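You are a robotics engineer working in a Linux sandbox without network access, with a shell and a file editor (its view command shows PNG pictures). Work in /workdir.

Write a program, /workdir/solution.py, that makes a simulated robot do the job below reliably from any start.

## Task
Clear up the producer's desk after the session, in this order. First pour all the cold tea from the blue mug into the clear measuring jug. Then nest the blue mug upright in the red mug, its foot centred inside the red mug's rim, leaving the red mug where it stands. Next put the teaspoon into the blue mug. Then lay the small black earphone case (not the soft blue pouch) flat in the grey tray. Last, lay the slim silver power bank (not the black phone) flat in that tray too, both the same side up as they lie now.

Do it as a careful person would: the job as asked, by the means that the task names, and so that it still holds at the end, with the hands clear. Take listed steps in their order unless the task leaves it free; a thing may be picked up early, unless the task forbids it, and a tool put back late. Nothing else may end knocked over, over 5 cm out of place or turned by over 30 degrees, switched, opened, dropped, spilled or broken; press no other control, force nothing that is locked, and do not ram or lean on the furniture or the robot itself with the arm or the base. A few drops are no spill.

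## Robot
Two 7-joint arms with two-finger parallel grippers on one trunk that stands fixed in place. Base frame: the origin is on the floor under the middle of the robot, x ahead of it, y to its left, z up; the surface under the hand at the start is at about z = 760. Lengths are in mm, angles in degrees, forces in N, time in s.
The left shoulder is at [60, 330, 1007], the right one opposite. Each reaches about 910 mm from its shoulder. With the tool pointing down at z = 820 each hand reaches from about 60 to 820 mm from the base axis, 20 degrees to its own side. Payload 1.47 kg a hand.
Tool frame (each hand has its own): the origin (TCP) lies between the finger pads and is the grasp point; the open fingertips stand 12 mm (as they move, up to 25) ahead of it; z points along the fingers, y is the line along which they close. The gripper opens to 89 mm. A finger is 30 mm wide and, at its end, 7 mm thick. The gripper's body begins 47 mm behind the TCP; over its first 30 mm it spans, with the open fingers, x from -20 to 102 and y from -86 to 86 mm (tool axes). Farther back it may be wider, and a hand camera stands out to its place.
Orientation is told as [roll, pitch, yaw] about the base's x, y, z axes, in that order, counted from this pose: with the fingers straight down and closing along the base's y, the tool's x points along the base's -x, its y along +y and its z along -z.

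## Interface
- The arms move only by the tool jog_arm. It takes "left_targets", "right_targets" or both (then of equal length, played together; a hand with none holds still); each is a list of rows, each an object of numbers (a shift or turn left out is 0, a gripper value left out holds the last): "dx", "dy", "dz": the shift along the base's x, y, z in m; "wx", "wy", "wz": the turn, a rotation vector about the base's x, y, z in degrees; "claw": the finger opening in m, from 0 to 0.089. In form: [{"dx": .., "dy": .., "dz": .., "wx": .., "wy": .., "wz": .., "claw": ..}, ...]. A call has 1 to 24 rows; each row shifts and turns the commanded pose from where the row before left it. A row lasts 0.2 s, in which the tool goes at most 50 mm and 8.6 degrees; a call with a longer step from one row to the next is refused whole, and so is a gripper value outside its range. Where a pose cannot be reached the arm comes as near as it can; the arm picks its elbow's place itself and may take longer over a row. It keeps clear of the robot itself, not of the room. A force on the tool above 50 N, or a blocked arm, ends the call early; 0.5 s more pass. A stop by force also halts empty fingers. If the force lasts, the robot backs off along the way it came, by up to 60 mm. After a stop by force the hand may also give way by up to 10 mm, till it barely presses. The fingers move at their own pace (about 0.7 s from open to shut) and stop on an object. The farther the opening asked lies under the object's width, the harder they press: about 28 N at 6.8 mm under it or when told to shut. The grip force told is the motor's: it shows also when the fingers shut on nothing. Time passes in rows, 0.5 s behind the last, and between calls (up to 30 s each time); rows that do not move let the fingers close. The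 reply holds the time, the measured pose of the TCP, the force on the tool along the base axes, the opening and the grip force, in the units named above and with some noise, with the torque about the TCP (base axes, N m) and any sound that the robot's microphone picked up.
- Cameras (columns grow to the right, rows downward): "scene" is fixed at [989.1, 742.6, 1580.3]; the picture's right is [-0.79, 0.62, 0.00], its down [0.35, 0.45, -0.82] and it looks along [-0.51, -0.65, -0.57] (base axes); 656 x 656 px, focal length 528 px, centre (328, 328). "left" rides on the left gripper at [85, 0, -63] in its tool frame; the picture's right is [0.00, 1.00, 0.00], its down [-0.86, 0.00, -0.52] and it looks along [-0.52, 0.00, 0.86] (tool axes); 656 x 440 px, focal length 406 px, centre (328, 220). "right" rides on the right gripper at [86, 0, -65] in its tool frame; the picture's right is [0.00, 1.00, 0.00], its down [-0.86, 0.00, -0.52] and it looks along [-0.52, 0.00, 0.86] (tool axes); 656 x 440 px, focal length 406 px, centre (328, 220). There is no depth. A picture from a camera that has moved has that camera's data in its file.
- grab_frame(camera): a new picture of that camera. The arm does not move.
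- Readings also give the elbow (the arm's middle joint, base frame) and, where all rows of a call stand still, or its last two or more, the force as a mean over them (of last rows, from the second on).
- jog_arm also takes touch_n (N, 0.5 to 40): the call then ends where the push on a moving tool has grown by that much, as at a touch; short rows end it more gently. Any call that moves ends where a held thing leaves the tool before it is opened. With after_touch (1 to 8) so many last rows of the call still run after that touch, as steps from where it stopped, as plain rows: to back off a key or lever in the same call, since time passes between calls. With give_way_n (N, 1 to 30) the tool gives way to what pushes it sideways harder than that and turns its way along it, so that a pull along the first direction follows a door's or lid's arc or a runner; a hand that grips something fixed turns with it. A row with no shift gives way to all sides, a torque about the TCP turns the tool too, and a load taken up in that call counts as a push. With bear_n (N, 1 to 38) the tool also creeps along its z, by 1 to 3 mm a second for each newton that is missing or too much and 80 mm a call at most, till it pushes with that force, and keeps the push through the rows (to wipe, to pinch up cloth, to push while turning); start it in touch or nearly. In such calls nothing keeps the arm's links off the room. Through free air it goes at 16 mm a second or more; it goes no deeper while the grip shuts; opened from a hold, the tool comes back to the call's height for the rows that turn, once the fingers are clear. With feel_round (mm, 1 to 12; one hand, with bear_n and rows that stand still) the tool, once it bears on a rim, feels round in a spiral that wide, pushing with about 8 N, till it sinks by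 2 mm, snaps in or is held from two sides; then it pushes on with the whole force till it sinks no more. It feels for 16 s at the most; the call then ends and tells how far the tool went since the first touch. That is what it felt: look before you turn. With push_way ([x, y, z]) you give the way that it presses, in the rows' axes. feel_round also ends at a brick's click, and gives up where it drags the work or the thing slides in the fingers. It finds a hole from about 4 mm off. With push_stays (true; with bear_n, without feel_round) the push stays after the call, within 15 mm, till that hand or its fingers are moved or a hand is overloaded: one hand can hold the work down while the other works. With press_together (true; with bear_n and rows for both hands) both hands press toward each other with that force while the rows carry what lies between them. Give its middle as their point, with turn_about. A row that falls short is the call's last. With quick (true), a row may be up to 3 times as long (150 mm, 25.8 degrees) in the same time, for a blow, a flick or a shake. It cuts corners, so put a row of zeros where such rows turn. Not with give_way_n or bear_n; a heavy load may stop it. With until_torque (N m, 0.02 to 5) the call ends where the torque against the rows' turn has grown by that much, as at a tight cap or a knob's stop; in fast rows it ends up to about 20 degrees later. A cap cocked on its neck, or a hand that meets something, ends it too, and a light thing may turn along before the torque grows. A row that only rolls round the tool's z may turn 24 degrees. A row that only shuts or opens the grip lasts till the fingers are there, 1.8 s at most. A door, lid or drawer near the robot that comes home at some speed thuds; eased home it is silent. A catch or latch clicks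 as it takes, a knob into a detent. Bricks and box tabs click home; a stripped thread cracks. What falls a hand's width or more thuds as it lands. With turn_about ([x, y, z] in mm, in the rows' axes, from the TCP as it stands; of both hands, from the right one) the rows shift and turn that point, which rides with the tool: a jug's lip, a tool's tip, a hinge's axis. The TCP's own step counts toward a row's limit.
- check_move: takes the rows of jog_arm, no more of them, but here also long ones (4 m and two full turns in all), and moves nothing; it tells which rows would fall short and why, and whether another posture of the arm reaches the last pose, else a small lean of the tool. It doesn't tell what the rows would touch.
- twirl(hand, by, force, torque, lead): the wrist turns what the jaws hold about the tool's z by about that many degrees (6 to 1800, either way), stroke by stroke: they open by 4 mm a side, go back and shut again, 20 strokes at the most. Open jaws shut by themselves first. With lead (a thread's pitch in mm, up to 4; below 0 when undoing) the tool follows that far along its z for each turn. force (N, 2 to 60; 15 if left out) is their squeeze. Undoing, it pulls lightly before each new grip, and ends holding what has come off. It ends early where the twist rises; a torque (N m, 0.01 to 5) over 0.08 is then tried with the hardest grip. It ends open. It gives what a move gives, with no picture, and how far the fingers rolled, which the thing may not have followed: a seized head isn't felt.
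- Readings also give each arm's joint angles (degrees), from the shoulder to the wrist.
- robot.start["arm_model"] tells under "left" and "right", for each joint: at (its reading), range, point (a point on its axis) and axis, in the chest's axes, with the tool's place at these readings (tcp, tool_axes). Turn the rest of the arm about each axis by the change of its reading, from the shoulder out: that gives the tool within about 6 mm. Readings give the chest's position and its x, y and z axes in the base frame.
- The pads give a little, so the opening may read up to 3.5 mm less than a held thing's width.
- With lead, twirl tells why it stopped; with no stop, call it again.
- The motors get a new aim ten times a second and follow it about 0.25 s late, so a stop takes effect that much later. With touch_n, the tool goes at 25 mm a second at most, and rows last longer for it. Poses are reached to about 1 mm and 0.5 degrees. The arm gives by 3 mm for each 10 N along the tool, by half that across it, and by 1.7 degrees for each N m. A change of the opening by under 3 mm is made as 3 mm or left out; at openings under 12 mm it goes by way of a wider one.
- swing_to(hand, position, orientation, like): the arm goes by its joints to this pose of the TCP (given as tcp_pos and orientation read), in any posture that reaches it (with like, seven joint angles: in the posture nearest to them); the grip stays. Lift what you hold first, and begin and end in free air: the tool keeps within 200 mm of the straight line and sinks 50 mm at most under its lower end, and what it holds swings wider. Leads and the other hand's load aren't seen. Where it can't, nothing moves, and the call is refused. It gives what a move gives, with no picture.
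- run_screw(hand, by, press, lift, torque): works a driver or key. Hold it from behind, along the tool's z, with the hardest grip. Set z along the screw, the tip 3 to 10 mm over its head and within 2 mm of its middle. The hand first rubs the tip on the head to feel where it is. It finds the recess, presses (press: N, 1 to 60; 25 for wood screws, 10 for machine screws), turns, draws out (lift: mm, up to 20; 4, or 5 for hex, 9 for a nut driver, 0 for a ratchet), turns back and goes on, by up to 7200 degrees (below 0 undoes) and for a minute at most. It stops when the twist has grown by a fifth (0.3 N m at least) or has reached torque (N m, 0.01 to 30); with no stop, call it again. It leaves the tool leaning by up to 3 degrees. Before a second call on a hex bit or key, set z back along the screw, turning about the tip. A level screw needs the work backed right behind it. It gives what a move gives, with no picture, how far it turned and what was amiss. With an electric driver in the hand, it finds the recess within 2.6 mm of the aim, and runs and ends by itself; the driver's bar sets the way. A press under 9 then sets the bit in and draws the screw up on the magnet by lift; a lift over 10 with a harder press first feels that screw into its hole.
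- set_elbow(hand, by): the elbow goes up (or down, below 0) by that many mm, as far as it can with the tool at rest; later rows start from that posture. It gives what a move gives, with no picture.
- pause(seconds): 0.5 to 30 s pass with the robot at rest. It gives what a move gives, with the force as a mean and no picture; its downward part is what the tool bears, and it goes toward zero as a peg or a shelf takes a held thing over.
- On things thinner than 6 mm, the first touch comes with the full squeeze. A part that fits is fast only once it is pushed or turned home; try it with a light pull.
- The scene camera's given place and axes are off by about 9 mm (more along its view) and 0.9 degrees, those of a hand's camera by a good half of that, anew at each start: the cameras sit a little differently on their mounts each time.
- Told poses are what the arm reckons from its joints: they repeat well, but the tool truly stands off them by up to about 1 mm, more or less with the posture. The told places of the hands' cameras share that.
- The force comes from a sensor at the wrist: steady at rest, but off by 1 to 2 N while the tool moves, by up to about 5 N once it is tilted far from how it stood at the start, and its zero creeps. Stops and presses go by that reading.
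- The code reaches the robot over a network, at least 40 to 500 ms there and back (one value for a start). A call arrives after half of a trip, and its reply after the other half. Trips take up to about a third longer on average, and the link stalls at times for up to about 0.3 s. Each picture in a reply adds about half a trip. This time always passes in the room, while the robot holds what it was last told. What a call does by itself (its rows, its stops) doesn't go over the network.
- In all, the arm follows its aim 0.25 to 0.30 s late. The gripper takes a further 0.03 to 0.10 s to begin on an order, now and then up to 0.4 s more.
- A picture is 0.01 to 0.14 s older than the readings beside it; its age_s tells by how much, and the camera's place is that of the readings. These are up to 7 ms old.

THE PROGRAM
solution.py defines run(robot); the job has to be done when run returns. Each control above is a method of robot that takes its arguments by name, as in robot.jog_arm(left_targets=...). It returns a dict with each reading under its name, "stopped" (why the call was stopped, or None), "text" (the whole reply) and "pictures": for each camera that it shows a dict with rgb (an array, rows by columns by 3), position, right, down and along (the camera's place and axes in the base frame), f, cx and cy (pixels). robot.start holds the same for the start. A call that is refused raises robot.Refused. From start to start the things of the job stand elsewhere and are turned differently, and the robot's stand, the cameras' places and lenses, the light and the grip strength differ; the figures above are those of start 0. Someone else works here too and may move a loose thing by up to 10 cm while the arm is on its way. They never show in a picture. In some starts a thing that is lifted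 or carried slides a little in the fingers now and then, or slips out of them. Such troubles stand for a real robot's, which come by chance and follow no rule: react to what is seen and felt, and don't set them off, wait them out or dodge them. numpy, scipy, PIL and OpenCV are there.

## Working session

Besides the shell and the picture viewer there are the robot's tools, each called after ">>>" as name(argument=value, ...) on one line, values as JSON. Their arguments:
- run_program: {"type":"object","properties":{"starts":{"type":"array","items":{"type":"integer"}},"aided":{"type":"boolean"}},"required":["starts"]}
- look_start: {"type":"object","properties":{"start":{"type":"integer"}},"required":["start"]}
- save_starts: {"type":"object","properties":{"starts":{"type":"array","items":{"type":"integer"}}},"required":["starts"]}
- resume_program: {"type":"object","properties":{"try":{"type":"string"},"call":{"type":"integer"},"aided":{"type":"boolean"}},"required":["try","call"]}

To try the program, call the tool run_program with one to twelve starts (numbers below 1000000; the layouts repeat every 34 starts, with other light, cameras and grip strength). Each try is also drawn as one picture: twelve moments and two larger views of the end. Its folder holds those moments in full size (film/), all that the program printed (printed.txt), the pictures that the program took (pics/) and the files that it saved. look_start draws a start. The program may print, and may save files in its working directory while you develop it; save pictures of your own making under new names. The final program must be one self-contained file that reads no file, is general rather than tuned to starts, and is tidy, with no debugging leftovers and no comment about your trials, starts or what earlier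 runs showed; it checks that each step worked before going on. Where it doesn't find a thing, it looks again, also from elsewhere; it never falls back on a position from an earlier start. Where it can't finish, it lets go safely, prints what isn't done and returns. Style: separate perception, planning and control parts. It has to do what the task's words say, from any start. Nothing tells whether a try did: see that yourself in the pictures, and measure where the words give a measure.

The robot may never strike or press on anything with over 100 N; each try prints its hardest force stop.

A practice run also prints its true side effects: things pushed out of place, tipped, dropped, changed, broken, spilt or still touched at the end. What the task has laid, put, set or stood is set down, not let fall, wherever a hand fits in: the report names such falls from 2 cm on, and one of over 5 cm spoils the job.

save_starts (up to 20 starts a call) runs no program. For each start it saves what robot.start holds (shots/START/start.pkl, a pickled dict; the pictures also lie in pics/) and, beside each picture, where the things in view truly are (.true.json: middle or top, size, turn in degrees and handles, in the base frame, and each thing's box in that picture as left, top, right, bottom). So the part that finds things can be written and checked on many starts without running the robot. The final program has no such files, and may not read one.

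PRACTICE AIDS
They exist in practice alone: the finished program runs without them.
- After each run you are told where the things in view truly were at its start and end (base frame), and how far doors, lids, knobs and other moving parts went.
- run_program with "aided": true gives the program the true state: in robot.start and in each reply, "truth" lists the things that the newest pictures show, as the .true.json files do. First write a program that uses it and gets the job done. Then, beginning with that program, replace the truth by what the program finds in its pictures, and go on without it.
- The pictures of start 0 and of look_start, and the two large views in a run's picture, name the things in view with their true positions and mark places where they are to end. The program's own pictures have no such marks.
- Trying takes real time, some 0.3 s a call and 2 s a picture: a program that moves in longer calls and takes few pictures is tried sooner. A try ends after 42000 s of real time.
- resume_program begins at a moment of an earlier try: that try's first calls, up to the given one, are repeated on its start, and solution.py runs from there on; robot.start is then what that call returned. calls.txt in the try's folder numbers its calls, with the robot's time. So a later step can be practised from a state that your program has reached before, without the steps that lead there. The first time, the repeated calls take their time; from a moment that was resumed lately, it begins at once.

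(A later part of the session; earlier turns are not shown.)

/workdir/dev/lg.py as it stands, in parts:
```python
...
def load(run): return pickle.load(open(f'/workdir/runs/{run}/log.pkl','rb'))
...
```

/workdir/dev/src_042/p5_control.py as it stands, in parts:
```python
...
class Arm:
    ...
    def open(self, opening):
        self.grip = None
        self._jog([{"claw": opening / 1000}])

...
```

```bash
cd /workdir && cat src/p6_job.py src/p7_steps.py
```

```text
# ======================================================================================
# The job
# ======================================================================================

ATTEMPTS = 6
UNMOVED = 15.0                  # a thing seen within this of where it was expected has not been moved
UPRIGHT = 2.2                   # the most that the mug may lean as it is let go
SUNK = 0.6 * NEST_DEPTH         # the mug's foot is inside the rim when it stands this much lower than on it
SIDE_PUSH = 0.5                 # N
SWUNG = 15.0                    # a mug that leans this far in the fingers is set down and taken anew
SHALLOW = 16.0                  # and so is one whose rim has slid down to within this of the pads' middle
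SURE = 0.5                      # the merit of a sighting that needs no second look


class Workplace:
    """The two arms, what is known about the desk, and the moves that all steps of the job share."""

    def __init__(self, robot):
        self.arms = {side: Arm(robot, side) for side in SHOULDERS}
        self.parks = {side: outlook(side, *spots[0]) for side, spots in FIRST_OUTLOOKS.items()}
        self.world = {}             # where each thing was last seen
        self.homes = {}             # where each thing stood at first
        self.covered = set()        # things that cannot be seen for another that stands on them
        self.fallen = set()         # things that are to be set down anew, wherever they have landed
        self.tea_left = True
        self.has_poured = False
        self.setbacks = 0           # in the present step
        self.random = np.random.default_rng(0)

    # ------------------------------------------------------------ moving about

    def surroundings(self, arm):
        return {thing: pose for thing, pose in self.world.items() if not (arm.grip and thing is arm.grip.thing)}

    def pace(self, arm):
        if arm.grip is None:
            return BRISK
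        return GENTLE if arm.grip.thing is BLUE and self.tea_left else CARRYING

    def travel(self, arm, pose, unsure=THINGS):
        """Takes the hand to a pose, over the things on the way."""
        self.park_others(arm)
        self.follow_route(arm, pose, unsure)

    def follow_route(self, arm, pose, unsure):
        if same_pose(arm.pose, pose):
            return
        things = self.surroundings(arm)
        for leg in route(things, arm.side, arm.pose, pose, arm.balls, arm.twist, bool(arm.grip), unsure):
            if not same_pose(arm.pose, leg[-1]):
                arm.cruise(leg, self.pace(arm))

    def park(self, arm):
        park = self.parks[arm.side]
        if not same_pose(arm.pose, park):
            self.follow_route(arm, park, THINGS)
            if arm.is_contorted():
                arm.swing(park)

    def park_others(self, arm):
        for other in self.arms.values():
            if other is not arm:
                self.park(other)

    def choose(self, options, arm=None):
        """The cheapest option that the arm can follow; after setbacks, others get their chance."""
        ranked = sorted(cheapest(options), key=lambda option: option.cost + self.setbacks * self.random.uniform(0, 2))
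        for option in ranked[:10]:
            mover = arm or self.arms[option.side]
            self.park_others(mover)
            if mover.reaches(itinerary(mover.side, mover.pose, mover.twist, option.poses)):
                return option
        raise Setback("no way is in reach")

    def plan_for(self, arm, planner):
        return self.choose(planner(self.surroundings(arm), arm.side, arm.grip), arm)

    # ------------------------------------------------------------ keeping track of things

    @staticmethod
    def note_grip(arm, view):
        """Notes how the held mug sits between the pads, or else reckons with the worst; tells whether it was seen."""
        mug = held_mug(view)
        arm.grip = arm.grip.hanging() if mug is None else Grip(BLUE, inverse(view.hand) @ mug)
        return mug is not None

    def look(self, arm):
        """Takes a picture, and keeps track of a held mug."""
        view = arm.look()
        if arm.grip is None or arm.grip.thing is not BLUE:
            return view
        if not self.note_grip(arm, view):
            raise Setback("the blue mug is not seen between the pads")
        return replace(view, grip=arm.grip)

    def look_from(self, arm, pose, unsure=THINGS):
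        self.travel(arm, in_free_air(self.surroundings(arm), arm.side, pose, arm.balls), unsure)
        return self.look(arm)

    def views_of(self, thing, height, twists, arm=None, pitch=0.0):
        """Views from above the place of a thing, each taken only when it is asked for."""
        for twist in twists:
            top = top_of(thing, self.world[thing])
            looker = arm or self.arms[looking_side(top)]
            yield self.look_from(looker, view_from_above(looker.side, top, height, twist, pitch))

    def sight(self, view, thing):
        """Notes where a view shows a thing; returns how far that is from where it was, or None."""
        before = self.world[thing]
        if found := find(view, thing, before):
            self.world[thing] = found.pose
            return displacement(thing, before, found.pose)
        return None

    def is_in_place(self, view, thing):
        moved = self.sight(view, thing)
        if moved is None:
            raise Setback(f"the {thing.name} is not where it was expected")
        return moved < UNMOVED

    def take_stock(self, views):
        for thing in THINGS:
            if (found := best_of(find(view, thing, None) for view in views)) and found.merit > SURE:
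                self.world[thing] = found.pose

    def locate(self, thing):
        """Finds a thing near its last place, or else anywhere on the desk."""
        if thing in self.world:
            twists = np.roll((0, 60, -60), -self.setbacks)
            for view in self.views_of(thing, 380, twists):
                if self.sight(view, thing) is not None:
                    return self.note_bystanders(view, thing)
        for side, pose in outlooks_for(place_of(self.world.get(thing, self.parks["right"]))):
            if (found := find(self.look_from(self.arms[side], pose), thing, None)) and found.merit > SURE:
                self.world[thing] = found.pose
                return
        raise Setback(f"the {thing.name} is not to be seen")

    def note_bystanders(self, view, thing):
        for other, before in self.world.items():
            if other is not thing and other not in self.covered:
                if (found := find(view, other, before)) and found.merit > SURE:
                    self.world[other] = found.pose

    def approach(self, arm, target, planner):
        """Carries the held thing to a sight of its target, following that if it has moved; returns the plan."""
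        searches = [np.zeros(3), 70 * UP, *(90 * (1.5 * UP + heading(angle)) for angle in (180, 0, 90, 270))]
        misses = 0
        for _ in range(len(searches) + 3):
            plan = self.plan_for(arm, planner)
            spot = shift(searches[misses]) @ viewpoint(plan.poses[0], target, self.world[target])
            moved = self.sight(self.look_from(arm, spot, unsure=[target]), target)
            if moved is not None and moved < UNMOVED:
                return self.plan_for(arm, planner)
            misses = misses + 1 if moved is None else 0
            if misses == len(searches):
                break
        raise Setback(f"the {target.name} is not to be seen")

    # ------------------------------------------------------------ taking and putting down

    def hover_over(self, thing, destinations):
        """Brings an open hand just above a thing, following that if it is moved; returns the plan."""
        height = hover_height(thing)
        for _ in range(3):
            plan = self.choose(pickups(self.world, SHOULDERS, thing, destinations))
            arm = self.arms[plan.side]
            arm.open(APPROACH_OPENING[thing])
            above = raised(plan.grip.hand_for(self.world[thing]), height + 60)
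            if self.is_in_place(self.look_from(arm, above), thing):
                self.travel(arm, raised(plan.grip.hand_for(self.world[thing]), height), unsure=())
                if self.is_in_place(self.look(arm), thing):
                    return plan
        raise Setback(f"the {thing.name} does not stay in its place")

    def take(self, thing, *destinations):
        """Finds and lifts a thing; one that has come to be hemmed in is first taken back to where it stood."""
        for arm in self.arms.values():
            if arm.grip and arm.grip.thing is thing:
                return arm
        self.locate(thing)
        if not pickups(self.world, SHOULDERS, thing, destinations):
            self.put_back(self.lift(thing, [partial(set_downs, self.homes[thing])]))
            self.locate(thing)
        return self.lift(thing, destinations)

    def lift(self, thing, destinations):
        """Lifts a thing, with a grasp that suits what is to be done with it; returns the arm that holds it."""
        plan = self.hover_over(thing, destinations)
        arm, place = self.arms[plan.side], self.world[thing]
        grasp = plan.grip.hand_for(place)
        arm.align(raised(grasp, hover_height(thing)))
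        touched = arm.feel(raised(grasp, 6 if thing is SPOON else 0), 4.0)
        if touched and arm.pose[2, 3] > grasp[2, 3] + min(thing.height / 5, 6):
            raise Setback(f"the fingers met something above the {thing.name}")
        if thing is SPOON:
            arm.feel(raised(grasp, -6), 1.0)
            arm.move(raised(arm.pose, SPOON_TIPS))
        if not arm.close_on(Grip(thing, inverse(raised(grasp, arm.pose[2, 3] - grasp[2, 3])) @ place)):
            raise Setback(f"the fingers missed the {thing.name}")
        arm.move(raised(arm.pose, LIFT[thing]), pace=self.pace(arm))
        return arm

    def lower(self, arm, pose, slack=18.0):
        """Lets the held thing down until it touches, which has to be within `slack` of the pose's height."""
        arm.align(raised(pose, min(arm.pose[2, 3] - pose[2, 3], 60)))
        touched = arm.feel(raised(pose, 10), 4.0) or arm.feel(raised(pose, -slack), 1.2)
        if not touched or arm.pose[2, 3] > pose[2, 3] + slack:
            raise Setback(f"the {arm.grip.thing.name} did not come to rest as expected")

    def let_go(self, arm):
        thing = arm.grip.thing
        self.world[thing] = arm.pose @ arm.grip.offset
        arm.open(RELEASE_OPENING[thing])
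        arm.move(raised(arm.pose, hover_height(thing) + 10), pace=GENTLE)

    def put_back(self, arm):
        thing = arm.grip.thing
        if thing is BLUE:
            self.note_grip(arm, arm.look())
        above, pose = self.plan_for(arm, partial(set_downs, self.homes[thing])).poses
        self.travel(arm, above, unsure=())
        self.lower(arm, pose, slack=50.0)
        self.let_go(arm)

    def note_setback(self, setback):
        print(f"Setback: {setback}")
        if isinstance(setback, Slip):
            self.world[setback.thing] = standing([*place_of(setback.pose)[:2], DESK], yaw_of(setback.pose))
            if setback.pose[2, 3] > DESK + TRAY.height:
                self.fallen.add(setback.thing)

    def clear_hand(self, arm):
        if arm.pose[2, 3] < DESK + 300:
            if arm.grip is None:
                arm.open(min(max(arm.opening, 30) + 12, FULL_OPENING))
            arm.move(within_reach(arm.side, raised(arm.pose, 70)), pace=GENTLE)
        if arm.grip:
            self.put_back(arm)
        self.park(arm)

    def recover(self):
        """Leaves both hands empty and parked."""
        for arm in sorted(self.arms.values(), key=lambda arm: arm.pose[2, 3]):
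            for _ in range(3):
                try:
                    self.clear_hand(arm)
                    break
                except Setback as setback:
                    self.note_setback(setback)

    def attempt(self, step):
        """Does a step, anew after each setback; tells whether it got done."""
        for self.setbacks in range(ATTEMPTS):
            try:
                step()
                return True
            except Setback as setback:
                self.note_setback(setback)
                self.recover()
        return False


class Job(Workplace):
    """The steps of the job. Each one ends with a check, and raises a Setback unless it has worked."""

    # ------------------------------------------------------------ finding the things

    def prepare(self):
        views = {}
        for side, arm in self.arms.items():
            if not arm.swing(self.parks[side]):
                self.park(arm)
        for side, arm in self.arms.items():
            views[side] = [self.look_from(arm, outlook(side, x, y, twist + 15 * self.setbacks))
                           for x, y, twist in FIRST_OUTLOOKS[side]]
            self.calibrate(arm, views[side])
        self.take_stock(views["left"] + views["right"])
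        for thing in THINGS:
            if thing not in self.world:
                self.locate(thing)
        for side, thing in (("left", TRAY), ("right", BLUE)):
            views[side] += self.views_of(thing, 210, (75, 0, -75), self.arms[side])
            if not self.calibrate(self.arms[side], views[side]):
                raise Setback(f"the views of the {side} camera do not agree")
        self.take_stock(views["left"] + views["right"])
        self.homes = dict(self.world)

    @staticmethod
    def calibrate(arm, views):
        """Works out where the arm's camera sits, and corrects its views; tells whether it could."""
        mount = calibrated_mount(views)
        if mount is not None:
            arm.mount = mount
            views[:] = [replace(view, mount=mount) for view in views]
        return mount is not None

    # ------------------------------------------------------------ the tea and the mugs

    def check_hold(self, arm):
        """Makes sure that the mug sits well between the pads; returns the view that shows it."""
        view = self.look(arm)
        mug = view.hand @ arm.grip.offset
        if lean_of(mug) > SWUNG:
            raise Setback("the blue mug has swung in the fingers")
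        if top_of(BLUE, mug)[2] < view.hand[2, 3] + SHALLOW:
            raise Setback("the blue mug has slid in the fingers")
        return view

    def pour(self, arm):
        flowing, steepest = np.searchsorted(POUR_ANGLES, 30), len(POUR_ANGLES)
        for _ in range(3):
            self.travel(arm, self.approach(arm, JUG, pours).poses[0], unsure=())
            if (self.sight(self.check_hold(arm), JUG) or 0.0) > UNMOVED:
                continue
            poses = self.plan_for(arm, pours).poses
            self.travel(arm, poses[0], unsure=())
            arm.move(*poses[1:flowing + 1], pace=Pace(12.0, 3.0, 3))
            arm.move(*poses[flowing + 1:steepest], pace=POURING)
            arm.rest(3.0)
            arm.move(*poses[steepest:], pace=GENTLE)
            self.has_poured = True
            self.note_tea(self.check_hold(arm))
            if not self.tea_left:
                return
        raise Setback("there is still tea in the blue mug")

    def note_tea(self, view):
        self.tea_left = not self.has_poured or has_tea(view, view.hand @ view.grip.offset)

    def seat(self, arm, side):
        """Feels for the place where the mug's foot sinks into the rim; tells whether it is upright there."""
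        seat = upright_hand(arm.grip, top_of(RED, self.world[RED]) - NEST_DEPTH * UP, side)
        arm.probe(shift(8 * heading(side + 90)) @ seat)
        on_rim = arm.pose[2, 3]
        ring = [radius * heading(side + angle) for radius in (3.0, 5.5) for angle in range(0, 360, 60)]
        for offset in [np.zeros(3), *ring]:
            push = arm.probe(shift(offset) @ seat)
            for _ in range(3):      # a foot that lies against one side of the rim is pushed toward the middle
                if arm.pose[2, 3] > on_rim - SUNK or np.linalg.norm(push[:2]) < SIDE_PUSH:
                    break
                offset = offset + heading(azimuth(push))
                push = arm.probe(shift(offset) @ seat)
            self.look(arm)
            if lean_of(arm.pose @ arm.grip.offset) > UPRIGHT:
                return False
            if arm.pose[2, 3] < on_rim - SUNK:
                return True
        return False

    def nest(self, arm):
        for _ in range(3):
            plan = self.approach(arm, RED, nestings)
            self.travel(arm, plan.poses[0], unsure=())
            self.look(arm)
            if self.seat(arm, side_of(plan.poses[0])):
                arm.press_down()
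                return self.let_go(arm)
            arm.move(raised(arm.pose, 25), pace=GENTLE)
        raise Setback("the blue mug's foot does not sink into the red mug")

    def is_nested(self, most_lean, arm=None):
        red, yaw = self.world[RED], yaw_of(self.world[BLUE])
        mugs = (nested_mug(view, red, yaw) for view in self.views_of(BLUE, 190, (0, 60, -60), arm))
        return any(mug is not None and lean_of(mug) < most_lean and level_distance(mug, red) < 8 for mug in mugs)

    def move_mug(self):
        arm = self.take(BLUE, *([pours, nestings] if self.tea_left else [nestings]))
        view = self.check_hold(arm)
        if self.tea_left:
            self.note_tea(view)
        if self.tea_left:
            self.pour(arm)
        self.nest(arm)
        if not self.is_nested(1.5 * UPRIGHT, arm):
            raise Setback("the blue mug does not stand upright in the red one")
        self.covered.add(RED)

    # ------------------------------------------------------------ the teaspoon

    def spoon_is_in_mug(self, arm=None):
        for view in self.views_of(BLUE, 240, (0, 60, -60), arm, pitch=8):
            if self.sight(view, BLUE) is not None and (spoon := spoon_in_mug(view, self.world[BLUE])) is not None:
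                self.world[SPOON] = spoon
                self.covered.add(SPOON)
                return True
        return False

    def stow_spoon(self):
        if self.setbacks:
            if level_distance(self.world[SPOON], self.world[BLUE]) < 100 and self.spoon_is_in_mug():
                return
            self.locate(BLUE)
        drops = partial(spoon_drops, pickups(self.world, SHOULDERS, BANK, [tray_slots])[:1])
        arm = self.take(SPOON, drops)
        above, halfway, inside_mug = self.plan_for(arm, drops).poses
        self.travel(arm, above, unsure=())
        if arm.feel(halfway, 4.0):
            raise Setback("the teaspoon met the rim")
        self.lower(arm, inside_mug)
        self.world[SPOON] = arm.pose @ arm.grip.offset
        arm.open(RELEASE_OPENING[SPOON])
        arm.move(arm.pose @ shift(-50 * UP), pace=GENTLE)
        if not self.spoon_is_in_mug(arm):
            raise Setback("the teaspoon is not to be seen in the blue mug")

    # ------------------------------------------------------------ the case and the power bank

    def lie_in_tray(self, things, arm=None):
        """Whether the things are seen lying flat on the tray's floor."""
        missing = list(things)
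        for view in self.views_of(TRAY, 260, (0, 60, -60), arm):
            if self.sight(view, TRAY) is not None:
                missing = [thing for thing in missing if self.sight(view, thing) is None
                           or not is_in_tray(thing, self.world[thing], self.world[TRAY])]
            if not missing:
                return True
        return False

    def stow(self, thing):
        if thing in self.fallen:
            self.fallen.remove(thing)
        elif self.setbacks and level_distance(self.world[thing], self.world[TRAY]) < 150 and self.lie_in_tray([thing]):
            return
        arm = self.take(thing, tray_slots)
        plan = self.approach(arm, TRAY, tray_slots)
        self.travel(arm, plan.poses[0], unsure=())
        self.lower(arm, plan.poses[-1])
        self.let_go(arm)
        if not self.lie_in_tray([thing], arm):
            raise Setback(f"the {thing.name} does not lie flat in the tray")

    # ------------------------------------------------------------ the end

    def inspect(self):
        if not self.lie_in_tray([CASE, BANK]):
            raise Setback("the earphone case and the power bank do not both lie in the tray")
        if not self.is_nested(2.5 * UPRIGHT):
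            raise Setback("the blue mug is not seen upright in the red one")
        if not self.spoon_is_in_mug():
            raise Setback("the teaspoon is not to be seen in the nested mugs")
        if not any(jug_has_tea(view, self.world[JUG]) for view in self.views_of(JUG, 220, (0, 60, -60))):
            raise Setback("the tea is not to be seen in the jug")
        self.recover()


def run(robot):
    job = Job(robot)
    steps = [("finding the things", job.prepare),
             ("pouring the tea and nesting the mugs", job.move_mug),
             ("putting the teaspoon into the blue mug", job.stow_spoon),
             ("laying the earphone case in the tray", lambda: job.stow(CASE)),
             ("laying the power bank in the tray", lambda: job.stow(BANK)),
             ("seeing that all still holds", job.inspect)]
    for index, (_, step) in enumerate(steps):
        if not job.attempt(step):
            print("Not done: " + "; ".join(name for name, _ in steps[index:]))
            return
    print("The desk is cleared.")
```

```bash
cd /workdir && sed -n 50,100p dev/mock.py
```

```text
            if 'claw' in row:
                s.gap[h]=1000*row['claw']
                if h in s.held:
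                    t,_=s.held.pop(h)
                    if t is SPOON and s.W[t][2,3]>850: s.hide=s.n+2; s.W[t]=leaning_spoon(s.W[BLUE],azimuth(-s.W[t][:3,0]))
                else:
                    for t in(BLUE,SPOON,CASE,BANK):
                        if t in s.W and s.gap[h]<t.grip_width and level_distance(p,s.W[t])<50 and p[2,3]<s.W[t][2,3]+t.height+20: s.held[h]=(t,inverse(p)@s.W[t]); s.gap[h]=t.grip_width
            if touch_n and s.depth(h,p)>0:
                s.P[h]=raised(p,s.depth(h,p)); s.carry(h); return s.reply('touch')
            if stretch(h,p)>648: s.far=max(s.far,stretch(h,p))
            s.tw[h]+=wrap(twist_of(h,p)-s.tw[h]); s.maxtw=max(getattr(s,'maxtw',0),abs(s.tw[h]))
            s.P[h]=p; s.carry(h)
            for t in s.W:
                g=clearance({t:s.W[t]},h,[p],np.zeros((0,4)))
                if g<25: s.near['arm',who[-1],t.name[-5:]]=min(round(g),s.near.get(('arm',who[-1],t.name[-5:]),99))
            if not touch_n and 'claw' not in row and bear_n is None and who[-1:] not in(['let_go'],['seat'],['lift'],['lower'],['stow_spoon']) or who[-1:]==['lift']:
                b=Grip(*s.held[h]).balls() if h in s.held else hand_balls(s.gap[h])
                for t in s.W:
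                    if h in s.held and t is s.held[h][0] or t is SPOON and s.n<getattr(s,'hide',0)+1: continue
                    if who[-1]=='lift' and h not in s.held and level_distance(p,s.W[t])<52: continue
                    g=clearance({t:s.W[t]},h,[p],b); key=(who[-1],t.name)
                    if g<7: s.near[key]=min(round(g),s.near.get(key,99))
        if who[-1:]==['hover_over'] and s.P[h][2,3]>s.W0[BANK][2,3]+100:
            for t in list(s.moves):
                if t in s.W and level_distance(s.P[h],s.W[t])<90:
                    s.moves.remove(t)
                    for _ in range(200):
                        q=shift(s.rng.uniform(30,100)*heading(s.rng.uniform(0,360)))@s.W[t]
                        if plan_gap(s.W,t,q)>8 and 300<q[0,3]<760 and (t is not CASE or level_distance(q,s.W[t])<50): s.W[t]=q; break
        return s.reply()
    def carry(s,h):
        if h in s.held:
            t,off=s.held[h]; s.W[t]=s.P[h]@off
            if t is BLUE and lean_of(s.W[t])>100: s.tea=False
@dataclass
class View: picture:object; mount:object; hand:object; opening:object; grip:object
def find(view,t,before): return Sighting(1.,M.W[t].copy(),M.W[t][2,3]) if t in M.W else None
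held_mug=lambda v:v.hand@v.grip.offset
nested_mug=lambda v,r,y:M.W[BLUE]
spoon_in_mug=lambda v,m:M.W[SPOON] if M.W[SPOON][2,3]>850 else None
has_tea=lambda v,p:M.tea
jug_has_tea=lambda v,p:True
calibrated_mount=lambda v:np.eye(4)
if len(sys.argv)>3:
    _c=Workplace.choose
    def choose(self,options,arm=None):
        o=_c(self,options,arm); p=o.poses[1]; side=o.side or arm.side
        if o.grip: print('>',o.grip.thing.name[-6:],side[0],'c%.1f tilt%.0f tw%.0f d%.0f'%(o.cost,np.degrees(np.arccos(-p[2,2])),twist_of(side,p),stretch(side,p)),np.round(place_of(self.world[o.grip.thing])[:2]),round(yaw_of(self.world[o.grip.thing])),'mug',np.round(place_of(self.world[BLUE])[:2]),round(yaw_of(self.world[BLUE])),file=sys.stderr)
        return o
    Workplace.choose=choose
```

```bash
cd /workdir && grep -n "who=" dev/mock.py | cut -c1-300
```

```text
47:        who=[x.name for x in traceback.extract_stack() if x.name in('locate','lift','approach','pour','nest','seat','hover_over','lie_in_tray','spoon_is_in_mug','is_nested','recover','park','stow','stow_spoon','prepare','let_go','lower')]
```

```bash
cd /workdir && sed -i "s/'prepare','let_go','lower')\]/'prepare','let_go','lower','inspect')]/" dev/mock.py && export OMP_NUM_THREADS=1 && (timeout 570 python dev/mock.py 0 34 > /tmp/m0.txt 2>&1 & timeout 570 python dev/mock.py 34 68 > /tmp/m1.txt 2>&1; wait); tail -n 45 /tmp/m0.txt | cut -c1-200; tail -n 45 /tmp/m1.txt | cut -c1-200
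```

```text
20 calls 241 7s far 0 tw 117 {('arm', 'lift', 'spoon'): 17, ('arm', 'lift', 'e mug'): 18} [] 
31 calls 239 8s far 0 tw 117 {('lift', 'tray'): 6} [] 
36 calls 265 9s far 0 tw 118 {('lift', 'teaspoon'): 1} [] 
38 calls 266 10s far 0 tw 102 {('lift', 'tray'): 7} [] 
40 calls 306 11s far 0 tw 102 {} ['Setback: no way is in reach'] 
58 calls 270 9s far 0 tw 154 {('lift', 'tray'): 1} [] 
60 calls 269 9s far 0 tw 119 {('lift', 'red mug'): 5} [] 
```

```bash
cd /workdir && cat dev/resume.py; cat dev/build.py; ls; ls tries 2>/dev/null | tail -15; python -c "
import pickle
d=pickle.load(open('/tmp/g154.pkl','rb')); print(type(d), d)"
```

```text
"""dev build that begins at a step with the state that a run had at a call:  RUN CALL STEP [extra code]"""
import sys,subprocess; sys.path.insert(0,'dev')
from lg import *
run,n,step=sys.argv[1],int(sys.argv[2]),int(sys.argv[3]); extra=sys.argv[4] if len(sys.argv)>4 else ''
E=[e for e in load(run) if e['name']=='grab_frame']
upto=[e for e in E if e['n']<=n]; world={k:v.tolist() for k,v in upto[-1]['world'].items()}
first=[e for e in E if 'prepare' not in e['stack']][0]; homes={k:v.tolist() for k,v in first['world'].items()}
mounts={s:[e['mount'] for e in E if e['side']==s and e['mount'] is not None][-1] for s in('left','right')}
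subprocess.run(['python','dev/build.py','dev'])
open('solution.py','a').write(f'''

_BY={{t.name:t for t in THINGS}}
def _prepare(s):
    s.world={{_BY[k]:np.array(v) for k,v in {world!r}.items()}}; s.homes={{_BY[k]:np.array(v) for k,v in {homes!r}.items()}}
    for k,v in {({k:v.tolist() for k,v in mounts.items()})!r}.items(): s.arms[k].mount=np.array(v)
    if {step}>1: s.tea_left=False; s.has_poured=True; s.covered.add(RED)
    if {step}>2: s.covered.add(SPOON)
_Job.prepare=_prepare
if {step}>1: _Job.move_mug=lambda s:None
if {step}>2: _Job.stow_spoon=lambda s:None
{extra}
''')
import sys,glob
s=''.join(open(p).read() for p in sorted(glob.glob('/workdir/src/p*.py')))
if sys.argv[1]!='final': s+=open('/workdir/dev/harness.py').read()
open('/workdir/solution.py','w').write(s); compile(s,'solution.py','exec'); print(len(s.splitlines()),'lines')
dev
pics
runs
shots
solution.py
src
start0
<class 'tuple'> (array([[ 9.99993690e-01,  3.39678499e-03,  1.04012177e-03,
        -2.76855004e+00],
       [-3.39721173e-03,  9.99994146e-01,  4.08783085e-04,
        -5.39583292e+00],
       [-1.03872714e-03, -4.12314019e-04,  9.99999376e-01,
         3.50693044e+00],
       [ 0.00000000e+00,  0.00000000e+00,  0.00000000e+00,
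         1.00000000e+00]]), array([[ 5.57048980e-01,  5.31577775e-01,  6.38060736e-01,
        -3.49091141e+01],
       [ 6.89480976e-01, -7.24302267e-01,  1.48624218e-03,
         3.40359127e-01],
       [ 4.62938891e-01,  4.39102830e-01, -7.69984603e-01,
         5.50329229e+01],
       [ 0.00000000e+00,  0.00000000e+00,  0.00000000e+00,
         1.00000000e+00]]))
```

```bash
cd /workdir && cat src/p5_control.py src/p2_things.py
```

```text
# ======================================================================================
# Control
# ======================================================================================

MOST_ROWS = 24
STAGE_TURN = 55.0
FINGERS_DOWN = np.diag([-1.0, 1.0, -1.0])


class Setback(Exception):
    """Something did not go as planned; a new attempt may mend it."""


class Slip(Setback):
    """A held thing has left the fingers at a pose."""

    def __init__(self, thing, pose):
        super().__init__(f"the {thing.name} left the fingers")
        self.thing, self.pose = thing, pose


@dataclass(frozen=True)
class Pace:
    """The longest shift and turn of a row, and the number of rows over which a move gathers speed."""
    move: float
    spin: float
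    ramp: int


BRISK = Pace(45.0, 8.0, 2)
CARRYING = Pace(32.0, 6.5, 3)
GENTLE = Pace(22.0, 5.0, 4)
POURING = Pace(8.0, 2.0, 2)


def squeeze(thing):
    """The opening to ask for a firm but bounded hold."""
    return max(thing.grip_width - 12, 0.0)


def row_between(start, end):
    move, spin = step_between(start, end)
    return dict(zip(("dx", "dy", "dz", "wx", "wy", "wz"), map(float, [*move / 1000, *spin])))


def eased_shares(length, ramp):
    """Shares of a way, `length` rows long at full pace, that start and end slowly."""
    count = 1
    while (speeds := np.minimum(np.minimum(np.arange(count), np.arange(count)[::-1]) + 1, ramp) / ramp).sum() < length:
        count += 1
    return np.cumsum(speeds) / speeds.sum()


def calls_along(poses, pace):
    """The way through the poses, as lists of rows that each fit into one call."""
    steps = [step_between(a, b) for a, b in zip(poses, poses[1:])]
    lengths = [max(np.linalg.norm(move) / pace.move, np.linalg.norm(spin) / pace.spin, 1e-6) for move, spin in steps]
    marks = np.concatenate([[0], np.cumsum(lengths)])
    count = int(marks[-1] // (MOST_ROWS - pace.ramp)) + 1
    last = poses[0]
    for call in range(count):
        rows = []
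        for share in eased_shares(marks[-1] / count, pace.ramp):
            where = np.interp((call + share) * marks[-1] / count, marks, np.arange(len(poses)))
            index = min(int(where), len(poses) - 2)
            pose = blend(poses[index], poses[index + 1], where - index)
            rows.append(row_between(last, pose))
            last = pose
        yield rows


class Arm:
    """One arm with its hand and camera."""

    def __init__(self, robot, side):
        self.robot, self.side, self.readings = robot, side, robot.start
        self.sign = 1 if side == "left" else -1
        self.mount = None           # the camera's true pose in its told frame
        self.grip = None

    def read(self, name):
        return np.array(self.readings[f"{self.side}_{name}"], float)

    @property
    def pose(self):
        pose = shift(self.read("tcp_pos"))
        pose[:3, :3] = Rotation.from_euler("xyz", self.read("orientation"), degrees=True).as_matrix() @ FINGERS_DOWN
        return pose

    @property
    def opening(self):
        return float(self.read("finger_gap"))

    @property
    def twist(self):
        """The wrist's twist, counted on past half a turn where the joints have gone that far."""
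        joints = self.read("joint angles")
        wound = self.sign * (joints[6] + joints[4] * np.cos(np.radians(joints[5])))
        twist = twist_of(self.side, self.pose)
        return twist if abs(twist) < 120 else wound + wrap(twist - wound)

    @property
    def balls(self):
        return self.grip.balls() if self.grip else hand_balls(self.opening)

    def holds(self, thing):
        """Whether the fingers, told to squeeze a thing, are kept apart."""
        return self.opening > squeeze(thing) + 1.2 and self.read("finger_force") > 10

    def _note(self, readings):
        """Takes in a reply; returns why its call was stopped, if it was."""
        self.readings, stopped = readings, readings["stopped"]
        if self.grip and ("left the tool" in (stopped or "") or not self.holds(self.grip.thing)):
            grip, self.grip = self.grip, None
            raise Slip(grip.thing, self.pose @ grip.offset)
        return stopped

    def _call(self, control, **arguments):
        try:
            return self._note(control(**arguments))
        except self.robot.Refused as refusal:
            raise Setback(f"a move was refused: {refusal}") from refusal

    def _jog(self, rows, **options):
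        return self._call(self.robot.jog_arm, **{f"{self.side}_targets": rows}, **options)

    def move(self, *poses, pace=BRISK):
        """Goes through the poses in free air."""
        for rows in calls_along([self.pose, *poses], pace):
            if stopped := self._jog(rows):
                raise Setback(stopped)
        move, spin = step_between(self.pose, poses[-1])
        if np.linalg.norm(move) > 8 or np.linalg.norm(spin) > 4:
            raise Setback(f"the {self.side} hand fell short")

    def cruise(self, poses, pace):
        """Goes a long way in stages, and brings the elbow back up after those in which it has rolled aside."""
        stage = []
        for pose in poses:
            stage.append(pose)
            if pose is poses[-1] or np.linalg.norm(step_between(self.pose, pose)[1]) > STAGE_TURN:
                self.move(*stage, pace=pace)
                stage = []
                if abs(self.read("joint angles")[2]) > 30:
                    self._call(self.robot.set_elbow, hand=self.side, by=200)

    def align(self, pose):
        """Goes to a nearby pose, and takes up what the arm falls short by."""
        for _ in range(2):
            if np.linalg.norm(place_of(pose) - place_of(self.pose)) > 0.7:
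                self.move(pose, pace=Pace(10.0, 2.0, 2))

    def feel(self, pose, step, force=3.0):
        """Goes straight toward a pose in rows of `step`; tells whether the hand touched something on the way."""
        for rows in calls_along([self.pose, pose], Pace(step, 1.0, 1)):
            if self._jog(rows, touch_n=force):
                return True
        return False

    def probe(self, pose, span=8.0):
        """Comes down on something that lies within `span` of the pose's height; returns the push met there."""
        if self.pose[2, 3] < pose[2, 3] + span:
            self.move(raised(self.pose, pose[2, 3] + span - self.pose[2, 3]), pace=GENTLE)
        self.align(raised(pose, span))
        self.rest()
        free = self.read("mean force")
        if not self.feel(raised(pose, -span), 0.8, force=2.5):
            raise Setback("nothing was felt where a support should be")
        self.rest()
        return self.read("mean force") - free

    def press_down(self):
        """Presses the held thing lightly onto its support, giving way sideways, so that it stays put when let go."""
        self._jog([{}] * 8, bear_n=4.0, push_way=[0, 0, -1], give_way_n=1.5)
        self.rest()

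    def rest(self, seconds=0.5):
        self._call(self.robot.pause, seconds=seconds)

    def open(self, opening):
        self.grip = None
        self._jog([{"claw": opening / 1000}])

    def close_on(self, grip):
        """Takes hold; tells whether the thing is between the pads."""
        self._jog([{"claw": squeeze(grip.thing) / 1000}])
        self.rest()
        if self.holds(grip.thing) and abs(self.opening - grip.thing.grip_width) < 4.5:
            self.grip = grip
        return self.grip is not None

    def reaches(self, poses):
        """Whether the arm, from where it stands, can go through the poses."""
        poses = [self.pose, *poses]
        rows = [row_between(a, b) for a, b in zip(poses, poses[1:])]
        try:
            return "fall short" not in self.robot.check_move(**{f"{self.side}_targets": rows[:MOST_ROWS]})["text"]
        except self.robot.Refused:
            return False

    def is_contorted(self):
        joints = self.read("joint angles")
        return abs(joints[2]) > 35 or abs(joints[4]) > 60

    def swing(self, pose):
        """Goes by the joints to a pose in free air, with the elbow up; tells whether it could."""
        orientation = Rotation.from_matrix(pose[:3, :3] @ FINGERS_DOWN).as_euler("xyz", degrees=True)
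        like = [-self.sign * radial(self.side, pose), -20, 0, 110, 0, 60, self.sign * twist_of(self.side, pose)]
        try:
            return not self._note(self.robot.swing_to(hand=self.side, position=place_of(pose).tolist(),
                                                      orientation=orientation.tolist(), like=list(map(float, like))))
        except self.robot.Refused:
            return False

    def look(self):
        self.rest()
        picture = self.robot.grab_frame(camera=self.side)["pictures"][self.side]
        return View(picture, self.mount, self.pose, self.opening, self.grip)


# ======================================================================================
# The things and the hand
# ======================================================================================

DESK = 760.0
SLEEVE = DESK + 34.0
TRAY_FLOOR = 3.5
MUG_FLOOR = 7.0
NEST_DEPTH = 3.5
FULL_OPENING = 89.0


@dataclass(frozen=True)
class Prism:
    """An upright prism with a rounded rectangle for its plan; hollow if it has a wall."""
    length: float
    width: float
    corner: float
    low: float
    high: float
    x: float = 0.0
    wall: float = 0.0

    def distance(self, points, spread=0.0):
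        half = np.array([self.length, self.width]) / 2
        past = np.abs(points[..., :2] - [self.x, 0.0]) - half + self.corner
        flat = np.linalg.norm(np.maximum(past, 0), axis=-1) + np.minimum(past.max(-1), 0) - self.corner
        if self.wall:
            flat = np.abs(flat + self.wall / 2) - self.wall / 2
        flat = flat - spread
        tall = np.maximum(self.low - points[..., 2], points[..., 2] - self.high)
        return np.hypot(np.maximum(flat, 0), np.maximum(tall, 0)) + np.minimum(np.maximum(flat, tall), 0)


@dataclass(frozen=True, eq=False)
class Thing:
    """A thing's frame lies under its middle, with x along its handle, its bowl or its length."""
    name: str
    prisms: tuple
    balls: np.ndarray = None    # rows of x, y, z and radius that stand for it while it is carried
    grip_width: float = 0.0

    @property
    def body(self):
        return self.prisms[0]

    @property
    def height(self):
        return self.body.high

    @property
    def hull(self):
        """Points that span what the thing hides while it is held."""
        directions = heading(np.arange(5, 360, 10))
        body = self.body
        plan = np.sign(directions) * [body.length / 2 - body.corner, body.width / 2 - body.corner, 0]
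        return np.vstack([plan + (body.corner + 1) * directions + z * UP for z in (0, body.high)])


def box_thing(name, length, width, height, corner):
    radius = height / 2
    xs, ys = np.linspace(-1, 1, 7) * (length / 2 - radius), np.array([-1, 1]) * (width / 2 - radius)
    balls = np.array([[x, y, radius, radius] for x, y in product(xs, ys)])
    return Thing(name, (Prism(length, width, corner, 0, height),), balls, width)


MUG_PRISMS = (Prism(78, 78, 39, 0, 95, wall=4), Prism(40, 12, 4, 15, 85, x=57))
MUG_BALLS = np.array([[*heading(angle)[:2] * 31, z, 8] for angle in range(0, 360, 20) for z in range(8, 90, 16)]
                     + [[x, 0, z, 7] for x, z in ((50, 78), (65, 72), (70, 55), (66, 38), (52, 23))])
SPOON_BALLS = np.array([[-65, 0, 3, 5], [-48, 0, 3, 5], [-30, 0, 6, 4], [-15, 0, 9, 4], [0, 0, 11, 4], [17, 0, 12, 4],
                        [32, 0, 8, 7], [46, 8, 7, 7], [46, -8, 7, 7], [63, 0, 8, 7]], float)

BLUE = Thing("blue mug", MUG_PRISMS, MUG_BALLS, 78.0)
RED = Thing("red mug", MUG_PRISMS)
JUG = Thing("measuring jug", (Prism(120, 120, 60, 0, 145, wall=3), Prism(14, 24, 6, 120, 145, x=-64),
                              Prism(42, 20, 4, 30, 142, x=80)))
SPOON = Thing("teaspoon", (Prism(140, 29, 10, 0, 14),), SPOON_BALLS, 7.0)
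CASE = box_thing("earphone case", 85, 66, 30, 14)
BANK = box_thing("power bank", 95, 50, 12, 3)
TRAY = Thing("tray", (Prism(250, 130, 8, 0, 25, wall=6),))
THINGS = (BLUE, RED, JUG, SPOON, TRAY, CASE, BANK)
TWO_ENDED = (TRAY, CASE, BANK)      # these have the same shape after half a turn


def top_of(thing, pose):
    return apply(pose, thing.height * UP)


def leaning_spoon(mug, toward_handle):
    """The pose of the teaspoon as it stands in a mug and leans on the rim toward an azimuth."""
    middle = apply(mug, 70 * UP) + 18 * heading(toward_handle)
    return standing(middle, toward_handle + 180) @ turn(65 * Y) @ shift(-7 * UP)


def displacement(thing, before, after):
    """How far a thing has moved, a turn counting by the way that its ends go."""
    spin = 0.0 if thing in (RED, JUG) else wrap(yaw_of(after) - yaw_of(before))
    return np.linalg.norm(place_of(after) - place_of(before)) + abs(np.radians(spin)) * thing.body.length / 2


def is_in_tray(thing, pose, tray):
    corners = apply(inverse(tray) @ pose, thing.hull)
    return bool(np.all(np.abs(corners) < [TRAY.body.length / 2, TRAY.body.width / 2, TRAY.height + thing.height]))


def fingertip(opening):
    """How far the fingertips stand ahead of the TCP."""
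    return np.sqrt(55.0 ** 2 - (opening / 2 - 9) ** 2) - 30.0


FINGER_HULL = np.array([[side * x, y, z] for side in (-1, 1)
                        for x, y, z in ((11, 0, 0), (11, 6, 0), (15, 0, -55), (15, 26, -55))], float)


def hand_balls(opening):
    """Balls (x, y, z, radius in the tool frame) that stand for the fingers, palm, camera and wrist."""
    half, tip = opening / 2, fingertip(opening)
    balls = [[0, 0, -78, 22], [55, 0, -92, 15], [0, 0, -135, 42], [0, 0, -170, 46], [0, 0, -210, 48], [0, 0, -250, 58]]
    for side in (-1, 1):
        balls += [[x, side * (half + 4), tip - back, 5] for x in (-10, 0, 10) for back in (5, 14, 23, 32)]
        for x in (-5, 5):
            balls += [[x, side * (half + 12), tip - 43, 10], [x, side * (half + 22), tip - 55, 11],
                      [x, side * (half + 30), tip - 68, 12], [x, side * (half + 16), -68, 13]]
        balls += [[0, side * 28, -78, 22], [0, side * 22, -105, 32], [88, side * 8, -72, 21]]
    return np.array(balls, float)


def moved_balls(pose, balls):
    return np.column_stack([apply(pose, balls[:, :3]), balls[:, 3]])


@dataclass
class Grip:
    """How a hand holds a thing: `offset` is the thing's pose in the tool frame."""
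    thing: Thing
    offset: np.ndarray

    def hand_for(self, pose):
        return pose @ inverse(self.offset)

    def hanging(self):
        """The grip when the thing has slid down as far as it can without falling."""
        depth = self.thing.height - place_of(inverse(self.offset))[2]
        return Grip(self.thing, self.offset @ shift(-(depth + 10) * UP))

    def balls(self, opening=None):
        hand = hand_balls(opening or self.thing.grip_width)
        return np.vstack([hand, moved_balls(self.offset, self.thing.balls)])
```

```bash
cd /workdir && ls runs | tail -14; sed -n 84,112p runs/043_start154/calls.txt | cut -c1-160; cat dev/harness.py; cat dev/replay.py; python - <<'E'
import pickle
for f in('dev/mf0.pkl','dev/mf1.pkl'):
    d=pickle.load(open(f,'rb')); print(type(d), list(d)[:40] if isinstance(d,dict) else len(d))
E
ls shots/154/pics; cat shots/154/pics/000_scene.true.json | head -c 1800
```

```text
042_start144
042_start145
043_start146
043_start147
043_start148
043_start149
043_start150
043_start151
043_start152
043_start153
043_start154
043_start155
043_start156
045_start154
84 140.4 s grab_frame
85 141.9 s jog_arm
86 142.8 s set_elbow
87 143.7 s jog_arm
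88 144.7 s set_elbow
89 145.9 s pause
90 146.0 s grab_frame
91 150.3 s jog_arm
92 151.6 s jog_arm
93 152.7 s pause
94 154.2 s jog_arm
95 155.4 s pause
96 155.5 s grab_frame
97 155.8 s check_move
98 160.3 s jog_arm
99 161.3 s set_elbow
100 164.8 s jog_arm
101 166.3 s set_elbow
102 167.4 s pause
103 167.6 s grab_frame
104 168.3 s check_move
105 171.6 s jog_arm
106 172.8 s set_elbow
107 174.1 s jog_arm
108 175.3 s set_elbow
109 176.4 s pause
110 176.6 s grab_frame
111 177.3 s check_move
112 180.4 s jog_arm


# ---------------- practice harness
import pickle, time as _time, traceback
LOG = []; STATE = dict(truth=[], calls=0, known={}, err={})
NAMES = {'measuring jug': (JUG, 13.5, 0), 'teaspoon': (SPOON, 0, 0), 'earphone case': (CASE, 0, 90), 'slim power bank': (BANK, 0, 90), 'drive tray': (TRAY, 0, 0)}
def true_poses(truth):
    out = {}; mugs = []
    for t in truth or []:
        if 'centre' not in t:
            if t['name'] == 'drive tray' and TRAY not in out: out[TRAY] = (standing([*t['top'][:2], DESK], t['yaw']), 0)
            continue
        c = np.array(t['centre'], float)
        if t['name'] == 'mug':
            p = c - 19 * heading(t['yaw']); p[2] = c[2] - 47.3; mugs.append((standing(p, t['yaw']), t['tilt']))
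        elif t['name'] in NAMES:
            th, off, dy = NAMES[t['name']]; p = c - off * heading(t['yaw']); p[2] = c[2] - th.height / 2
            out[th] = (standing(p, t['yaw'] + dy), t['tilt'])
    K = STATE['known']
    if len(mugs) == 2: out[BLUE], out[RED] = mugs
    elif len(mugs) == 1 and RED in K:
        out[RED if np.linalg.norm(place_of(mugs[0][0]) - place_of(K[RED][0])) < 3 else BLUE] = mugs[0]
    for th, (p, tl) in out.items():
        if p[2, 3] < DESK + 1.2: p[2, 3] = DESK
    return out
class Spy:
    def __init__(s, robot): s._r = robot; s.start = robot.start; s.Refused = robot.Refused; s.job = None; s.last = robot.start; s.note(robot.start, 'start')
    def note(s, r, name):
        T = true_poses(r.get('truth')); K = STATE['known']
        for th, (p, tl) in T.items():
            held = s.job and any(a.grip and a.grip.thing is th for a in s.job.arms.values())
            if th in K and not held and not K[th][2] and np.linalg.norm(place_of(p) - place_of(K[th][0])) > 3 and not (th is SPOON and p[2, 3] > 850):
                print('  TRUTH moved', th.name, np.round(place_of(K[th][0])), '->', np.round(place_of(p)), 'tilt', tl, 'call', STATE['calls'], name)
            K[th] = (p, tl, held)
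        STATE['truth'] = r.get('truth'); STATE['T'] = T
    def __getattr__(s, name):
        f = getattr(s._r, name)
        def g(**kw):
            STATE['calls'] += 1
            r = f(**kw); s.note(r, name)
            if name not in ('grab_frame', 'check_move'): s.last = r
            e = dict(n=STATE['calls'], name=name, kw=kw, r={k: v for k, v in r.items() if k != 'pictures'}, stack=[x.name for x in traceback.extract_stack()[:-1] if x.name in STACK])
            if name == 'grab_frame':
                side = kw['camera']; a = s.job.arms[side]
                e.update(side=side, pic={k: v for k, v in r['pictures'][side].items() if k != 'rgb'}, hand=a.pose, opening=a.opening, mount=a.mount,
                         grip=a.grip and (a.grip.thing.name, a.grip.offset.copy()), world={t.name: p.copy() for t, p in s.job.world.items()},
                         true={t.name: v for t, v in STATE['T'].items()}, known={t.name: v[:2] for t, v in STATE['known'].items()}, finds=[])
                STATE['e'] = e
            if name == 'check_move' and 'short' in r['text']: STATE['short'] = STATE.get('short', 0) + 1
            if r.get('stopped') and 'as much as' not in r['stopped']: print('  stop', STATE['calls'], r['stopped'][:110])
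            LOG.append(e); return r
        return g
STACK = {'locate', 'calibrate', 'take', 'lift', 'put_back', 'approach', 'pour', 'nest', 'seat', 'is_nested', 'spoon_is_in_mug', 'lie_in_tray', 'stow_spoon', 'stow', 'hover_over', 'move_mug', 'prepare', 'inspect', 'nest_anew', 'recover', 'lower'}
def _spy(name, tell):
    f = globals()[name]
    def g(*a):
        r = f(*a); tell(r, *a); return r
    globals()[name] = g
def _note(what, r): STATE['e']['finds'].append((what, r))
def _found(r, view, thing, before):
    who = [x.name for x in traceback.extract_stack()]
    if 'take_stock' in who: return
    _note(thing.name, r and (r.merit, r.pose))
    if r is None and 'sight' in who and STATE['e']['stack'][-1] != 'pour': print('  miss', thing.name, STATE['calls'], STATE['e']['stack'][-1])
    if r and thing in STATE['T'] and ('sight' in who or r.merit > SURE):
        d = level_distance(r.pose, STATE['T'][thing][0])
        if d > 5: print('  off', thing.name, round(d, 1), 'merit %.2f' % r.merit, STATE['calls'], STATE['e']['stack'][-1])
def _mug(what):
    def tell(r, view, *a):
        _note(what, r)
        if r is None: print('  miss', what, STATE['calls'], STATE['e']['stack'][-1])
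        elif lean_of(r) > (1.8 if STATE['e']['stack'][-1] in ('seat', 'is_nested') else 5): print('  lean', what, round(lean_of(r), 1), 'true', STATE['T'].get(BLUE, (0, None))[1], STATE['calls'])
    return tell
_spy('find', _found); _spy('held_mug', _mug('held')); _spy('nested_mug', _mug('nested'))
_spy('calibrated_mount', lambda r, views: r is None and print('  no mount', STATE['calls'], len(views)))
_run, _Job = run, Job
def run(robot):
    spy = Spy(robot); t0 = _time.process_time()
    class J(_Job):
        def __init__(s, r): super().__init__(r); spy.job = s
        def attempt(s, step):
            ok = super().attempt(step); STATE.setdefault('steps', []).append(STATE['calls']); return ok
        def take_stock(s, views):
            super().take_stock(views); K = STATE['known']
            bad = {t.name: round(level_distance(s.world[t], K[t][0])) if t in s.world else None for t in THINGS if t in K and (t not in s.world or level_distance(s.world[t], K[t][0]) > 8)}
            if bad: print('  stock', bad, STATE['calls'])
    globals()['Job'] = J
    try: _run(spy)
    finally:
        pickle.dump(LOG, open('log.pkl', 'wb')); print('  steps', STATE.get('steps'), 'tilts', [STATE['known'][t][1] for t in (BLUE, RED, CASE, BANK) if t in STATE['known']], 'short', STATE.get('short'), 'cpu %.0f' % (_time.process_time() - t0))
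"""views of a final-build run, rebuilt from its pictures"""
import sys,glob,json,pickle,cv2,numpy as np
for f in sorted(glob.glob('/workdir/src/p*.py')): exec(compile(open(f).read(),f,'exec'))
def told(j):
    T=np.eye(4); T[:3]=np.column_stack([j[k] for k in('right','down','along','position')]); u,_,v=np.linalg.svd(T[:3,:3]); T[:3,:3]=u@v; return T
def in_tool(run,side):
    s=pickle.load(open(f'/workdir/shots/{run.split("start")[1]}/start.pkl','rb'))
    class R: start=s
    return inverse(Arm(R,side).pose)@told(s['pictures'][side])
def view_of(run,n,side,mount=None,opening=89,grip=None):
    b=f'/workdir/runs/{run}/pics/{n:03d}_{side}'; j=json.load(open(b+'.json')); j['rgb']=np.ascontiguousarray(cv2.imread(b+'.png')[:,:,::-1])
    return View(j,mount,told(j)@inverse(in_tool(run,side)),opening,grip)
<class 'dict'> ['027_start100', '027_start102', '027_start104', '027_start106', '027_start108', '027_start110', '028_start112', '028_start114', '028_start116', '028_start118', '028_start120', '028_start122', '032_start124', '032_start126', '032_start128', '032_start130', '032_start132', '042_start134', '042_start136', '042_start138', '042_start140', '042_start142', '042_start144', '043_start146', '043_start148', '043_start150', '043_start152', '043_start154', '043_start156']
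<class 'dict'> ['027_start101', '027_start103', '027_start105', '027_start107', '027_start109', '027_start111', '028_start113', '028_start115', '028_start117', '028_start119', '028_start121', '032_start123', '032_start125', '032_start127', '032_start129', '032_start131', '032_start133', '042_start135', '042_start137', '042_start139', '042_start141', '042_start143', '042_start145', '043_start147', '043_start149', '043_start151', '043_start153', '043_start155']
000_left.json
000_left.png
000_left.true.json
000_right.json
000_right.png
000_right.true.json
000_scene.json
000_scene.png
000_scene.true.json
{"time_s": 0.0, "things": [{"name": "mug", "centre": [460.0, -340.0, 807.0], "size": [116.0, 78.0, 95.0], "yaw": -96.0, "tilt": 0, "foot_top_z": [760.0, 855.0], "handles": [[455.0, -393.0, 815.0]], "box": [274, 209, 308, 262]}, {"name": "measuring jug", "centre": [773.0, -395.0, 832.0], "size": [173.0, 120.0, 145.0], "yaw": -145.0, "tilt": 0, "foot_top_z": [760.0, 905.0], "handles": [[707.0, -441.0, 840.0]], "box": [113, 204, 183, 284]}, {"name": "mug", "centre": [789.0, 70.0, 807.0], "size": [116.0, 78.0, 95.0], "yaw": -96.0, "tilt": 0, "foot_top_z": [760.0, 855.0], "handles": [[783.0, 17.0, 815.0]], "box": [174, 390, 224, 457]}, {"name": "teaspoon", "centre": [448.0, -170.0, 767.0], "size": [140.0, 29.0, 14.0], "yaw": -19.0, "tilt": 0, "foot_top_z": [760.0, 774.0], "handles": [[430.0, -164.0, 767.0]], "box": [290, 288, 351, 298]}, {"name": "earphone case", "centre": [567.0, 462.0, 809.0], "size": [66.0, 85.0, 30.0], "yaw": 112.0, "tilt": 0, "foot_top_z": [794.0, 824.0], "box": [360, 546, 423, 609]}, {"name": "drive tray", "top": [530.0, 80.0, 763.0], "size": [238.0, 118.0], "yaw": -90.0}, {"name": "slim power bank", "centre": [776.0, -126.0, 766.0], "size": [50.0, 95.0, 12.0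], "yaw": 160.0, "tilt": 0, "foot_top_z": [760.0, 772.0], "box": [171, 332, 199, 371]}]}
```

```bash
cd /workdir && cp solution.py dev/final_046_candidate.py && python - <<'E'
import pickle,json,subprocess,numpy as np
d=pickle.load(open('dev/mf0.pkl','rb'))['043_start154']; print(type(d), d if not isinstance(d,dict) else {k:(type(v), getattr(v,'shape',None)) for k,v in d.items()})
E
ls runs/043_start154/pics | head -60 | tr '\n' ' '
```

```text
<class 'numpy.ndarray'> [[ 9.99993690e-01  3.39678499e-03  1.04012177e-03 -2.76855004e+00]
 [-3.39721173e-03  9.99994146e-01  4.08783085e-04 -5.39583292e+00]
 [-1.03872714e-03 -4.12314019e-04  9.99999376e-01  3.50693044e+00]
 [ 0.00000000e+00  0.00000000e+00  0.00000000e+00  1.00000000e+00]]
000_left.json 000_left.png 000_right.json 000_right.png 000_scene.json 000_scene.png 005_left.json 005_left.png 008_left.json 008_left.png 013_left.json 013_left.png 020_left.json 020_left.png 025_left.json 025_left.png 030_right.json 030_right.png 034_right.json 034_right.png 039_right.json 039_right.png 045_right.json 045_right.png 049_right.json 049_right.png 055_left.json 055_left.png 062_left.json 062_left.png 068_left.json 068_left.png 078_right.json 078_right.png 083_right.json 083_right.png 090_right.json 090_right.png 095_right.json 095_right.png 102_right.json 102_right.png 109_right.json 109_right.png 116_right.json 116_right.png 124_right.json 124_right.png 132_right.json 132_right.png 143_right.json 143_right.png 149_right.json 149_right.png 160_right.json 160_right.png 168_right.json 168_right.png 172_right.json 172_right.png 
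```

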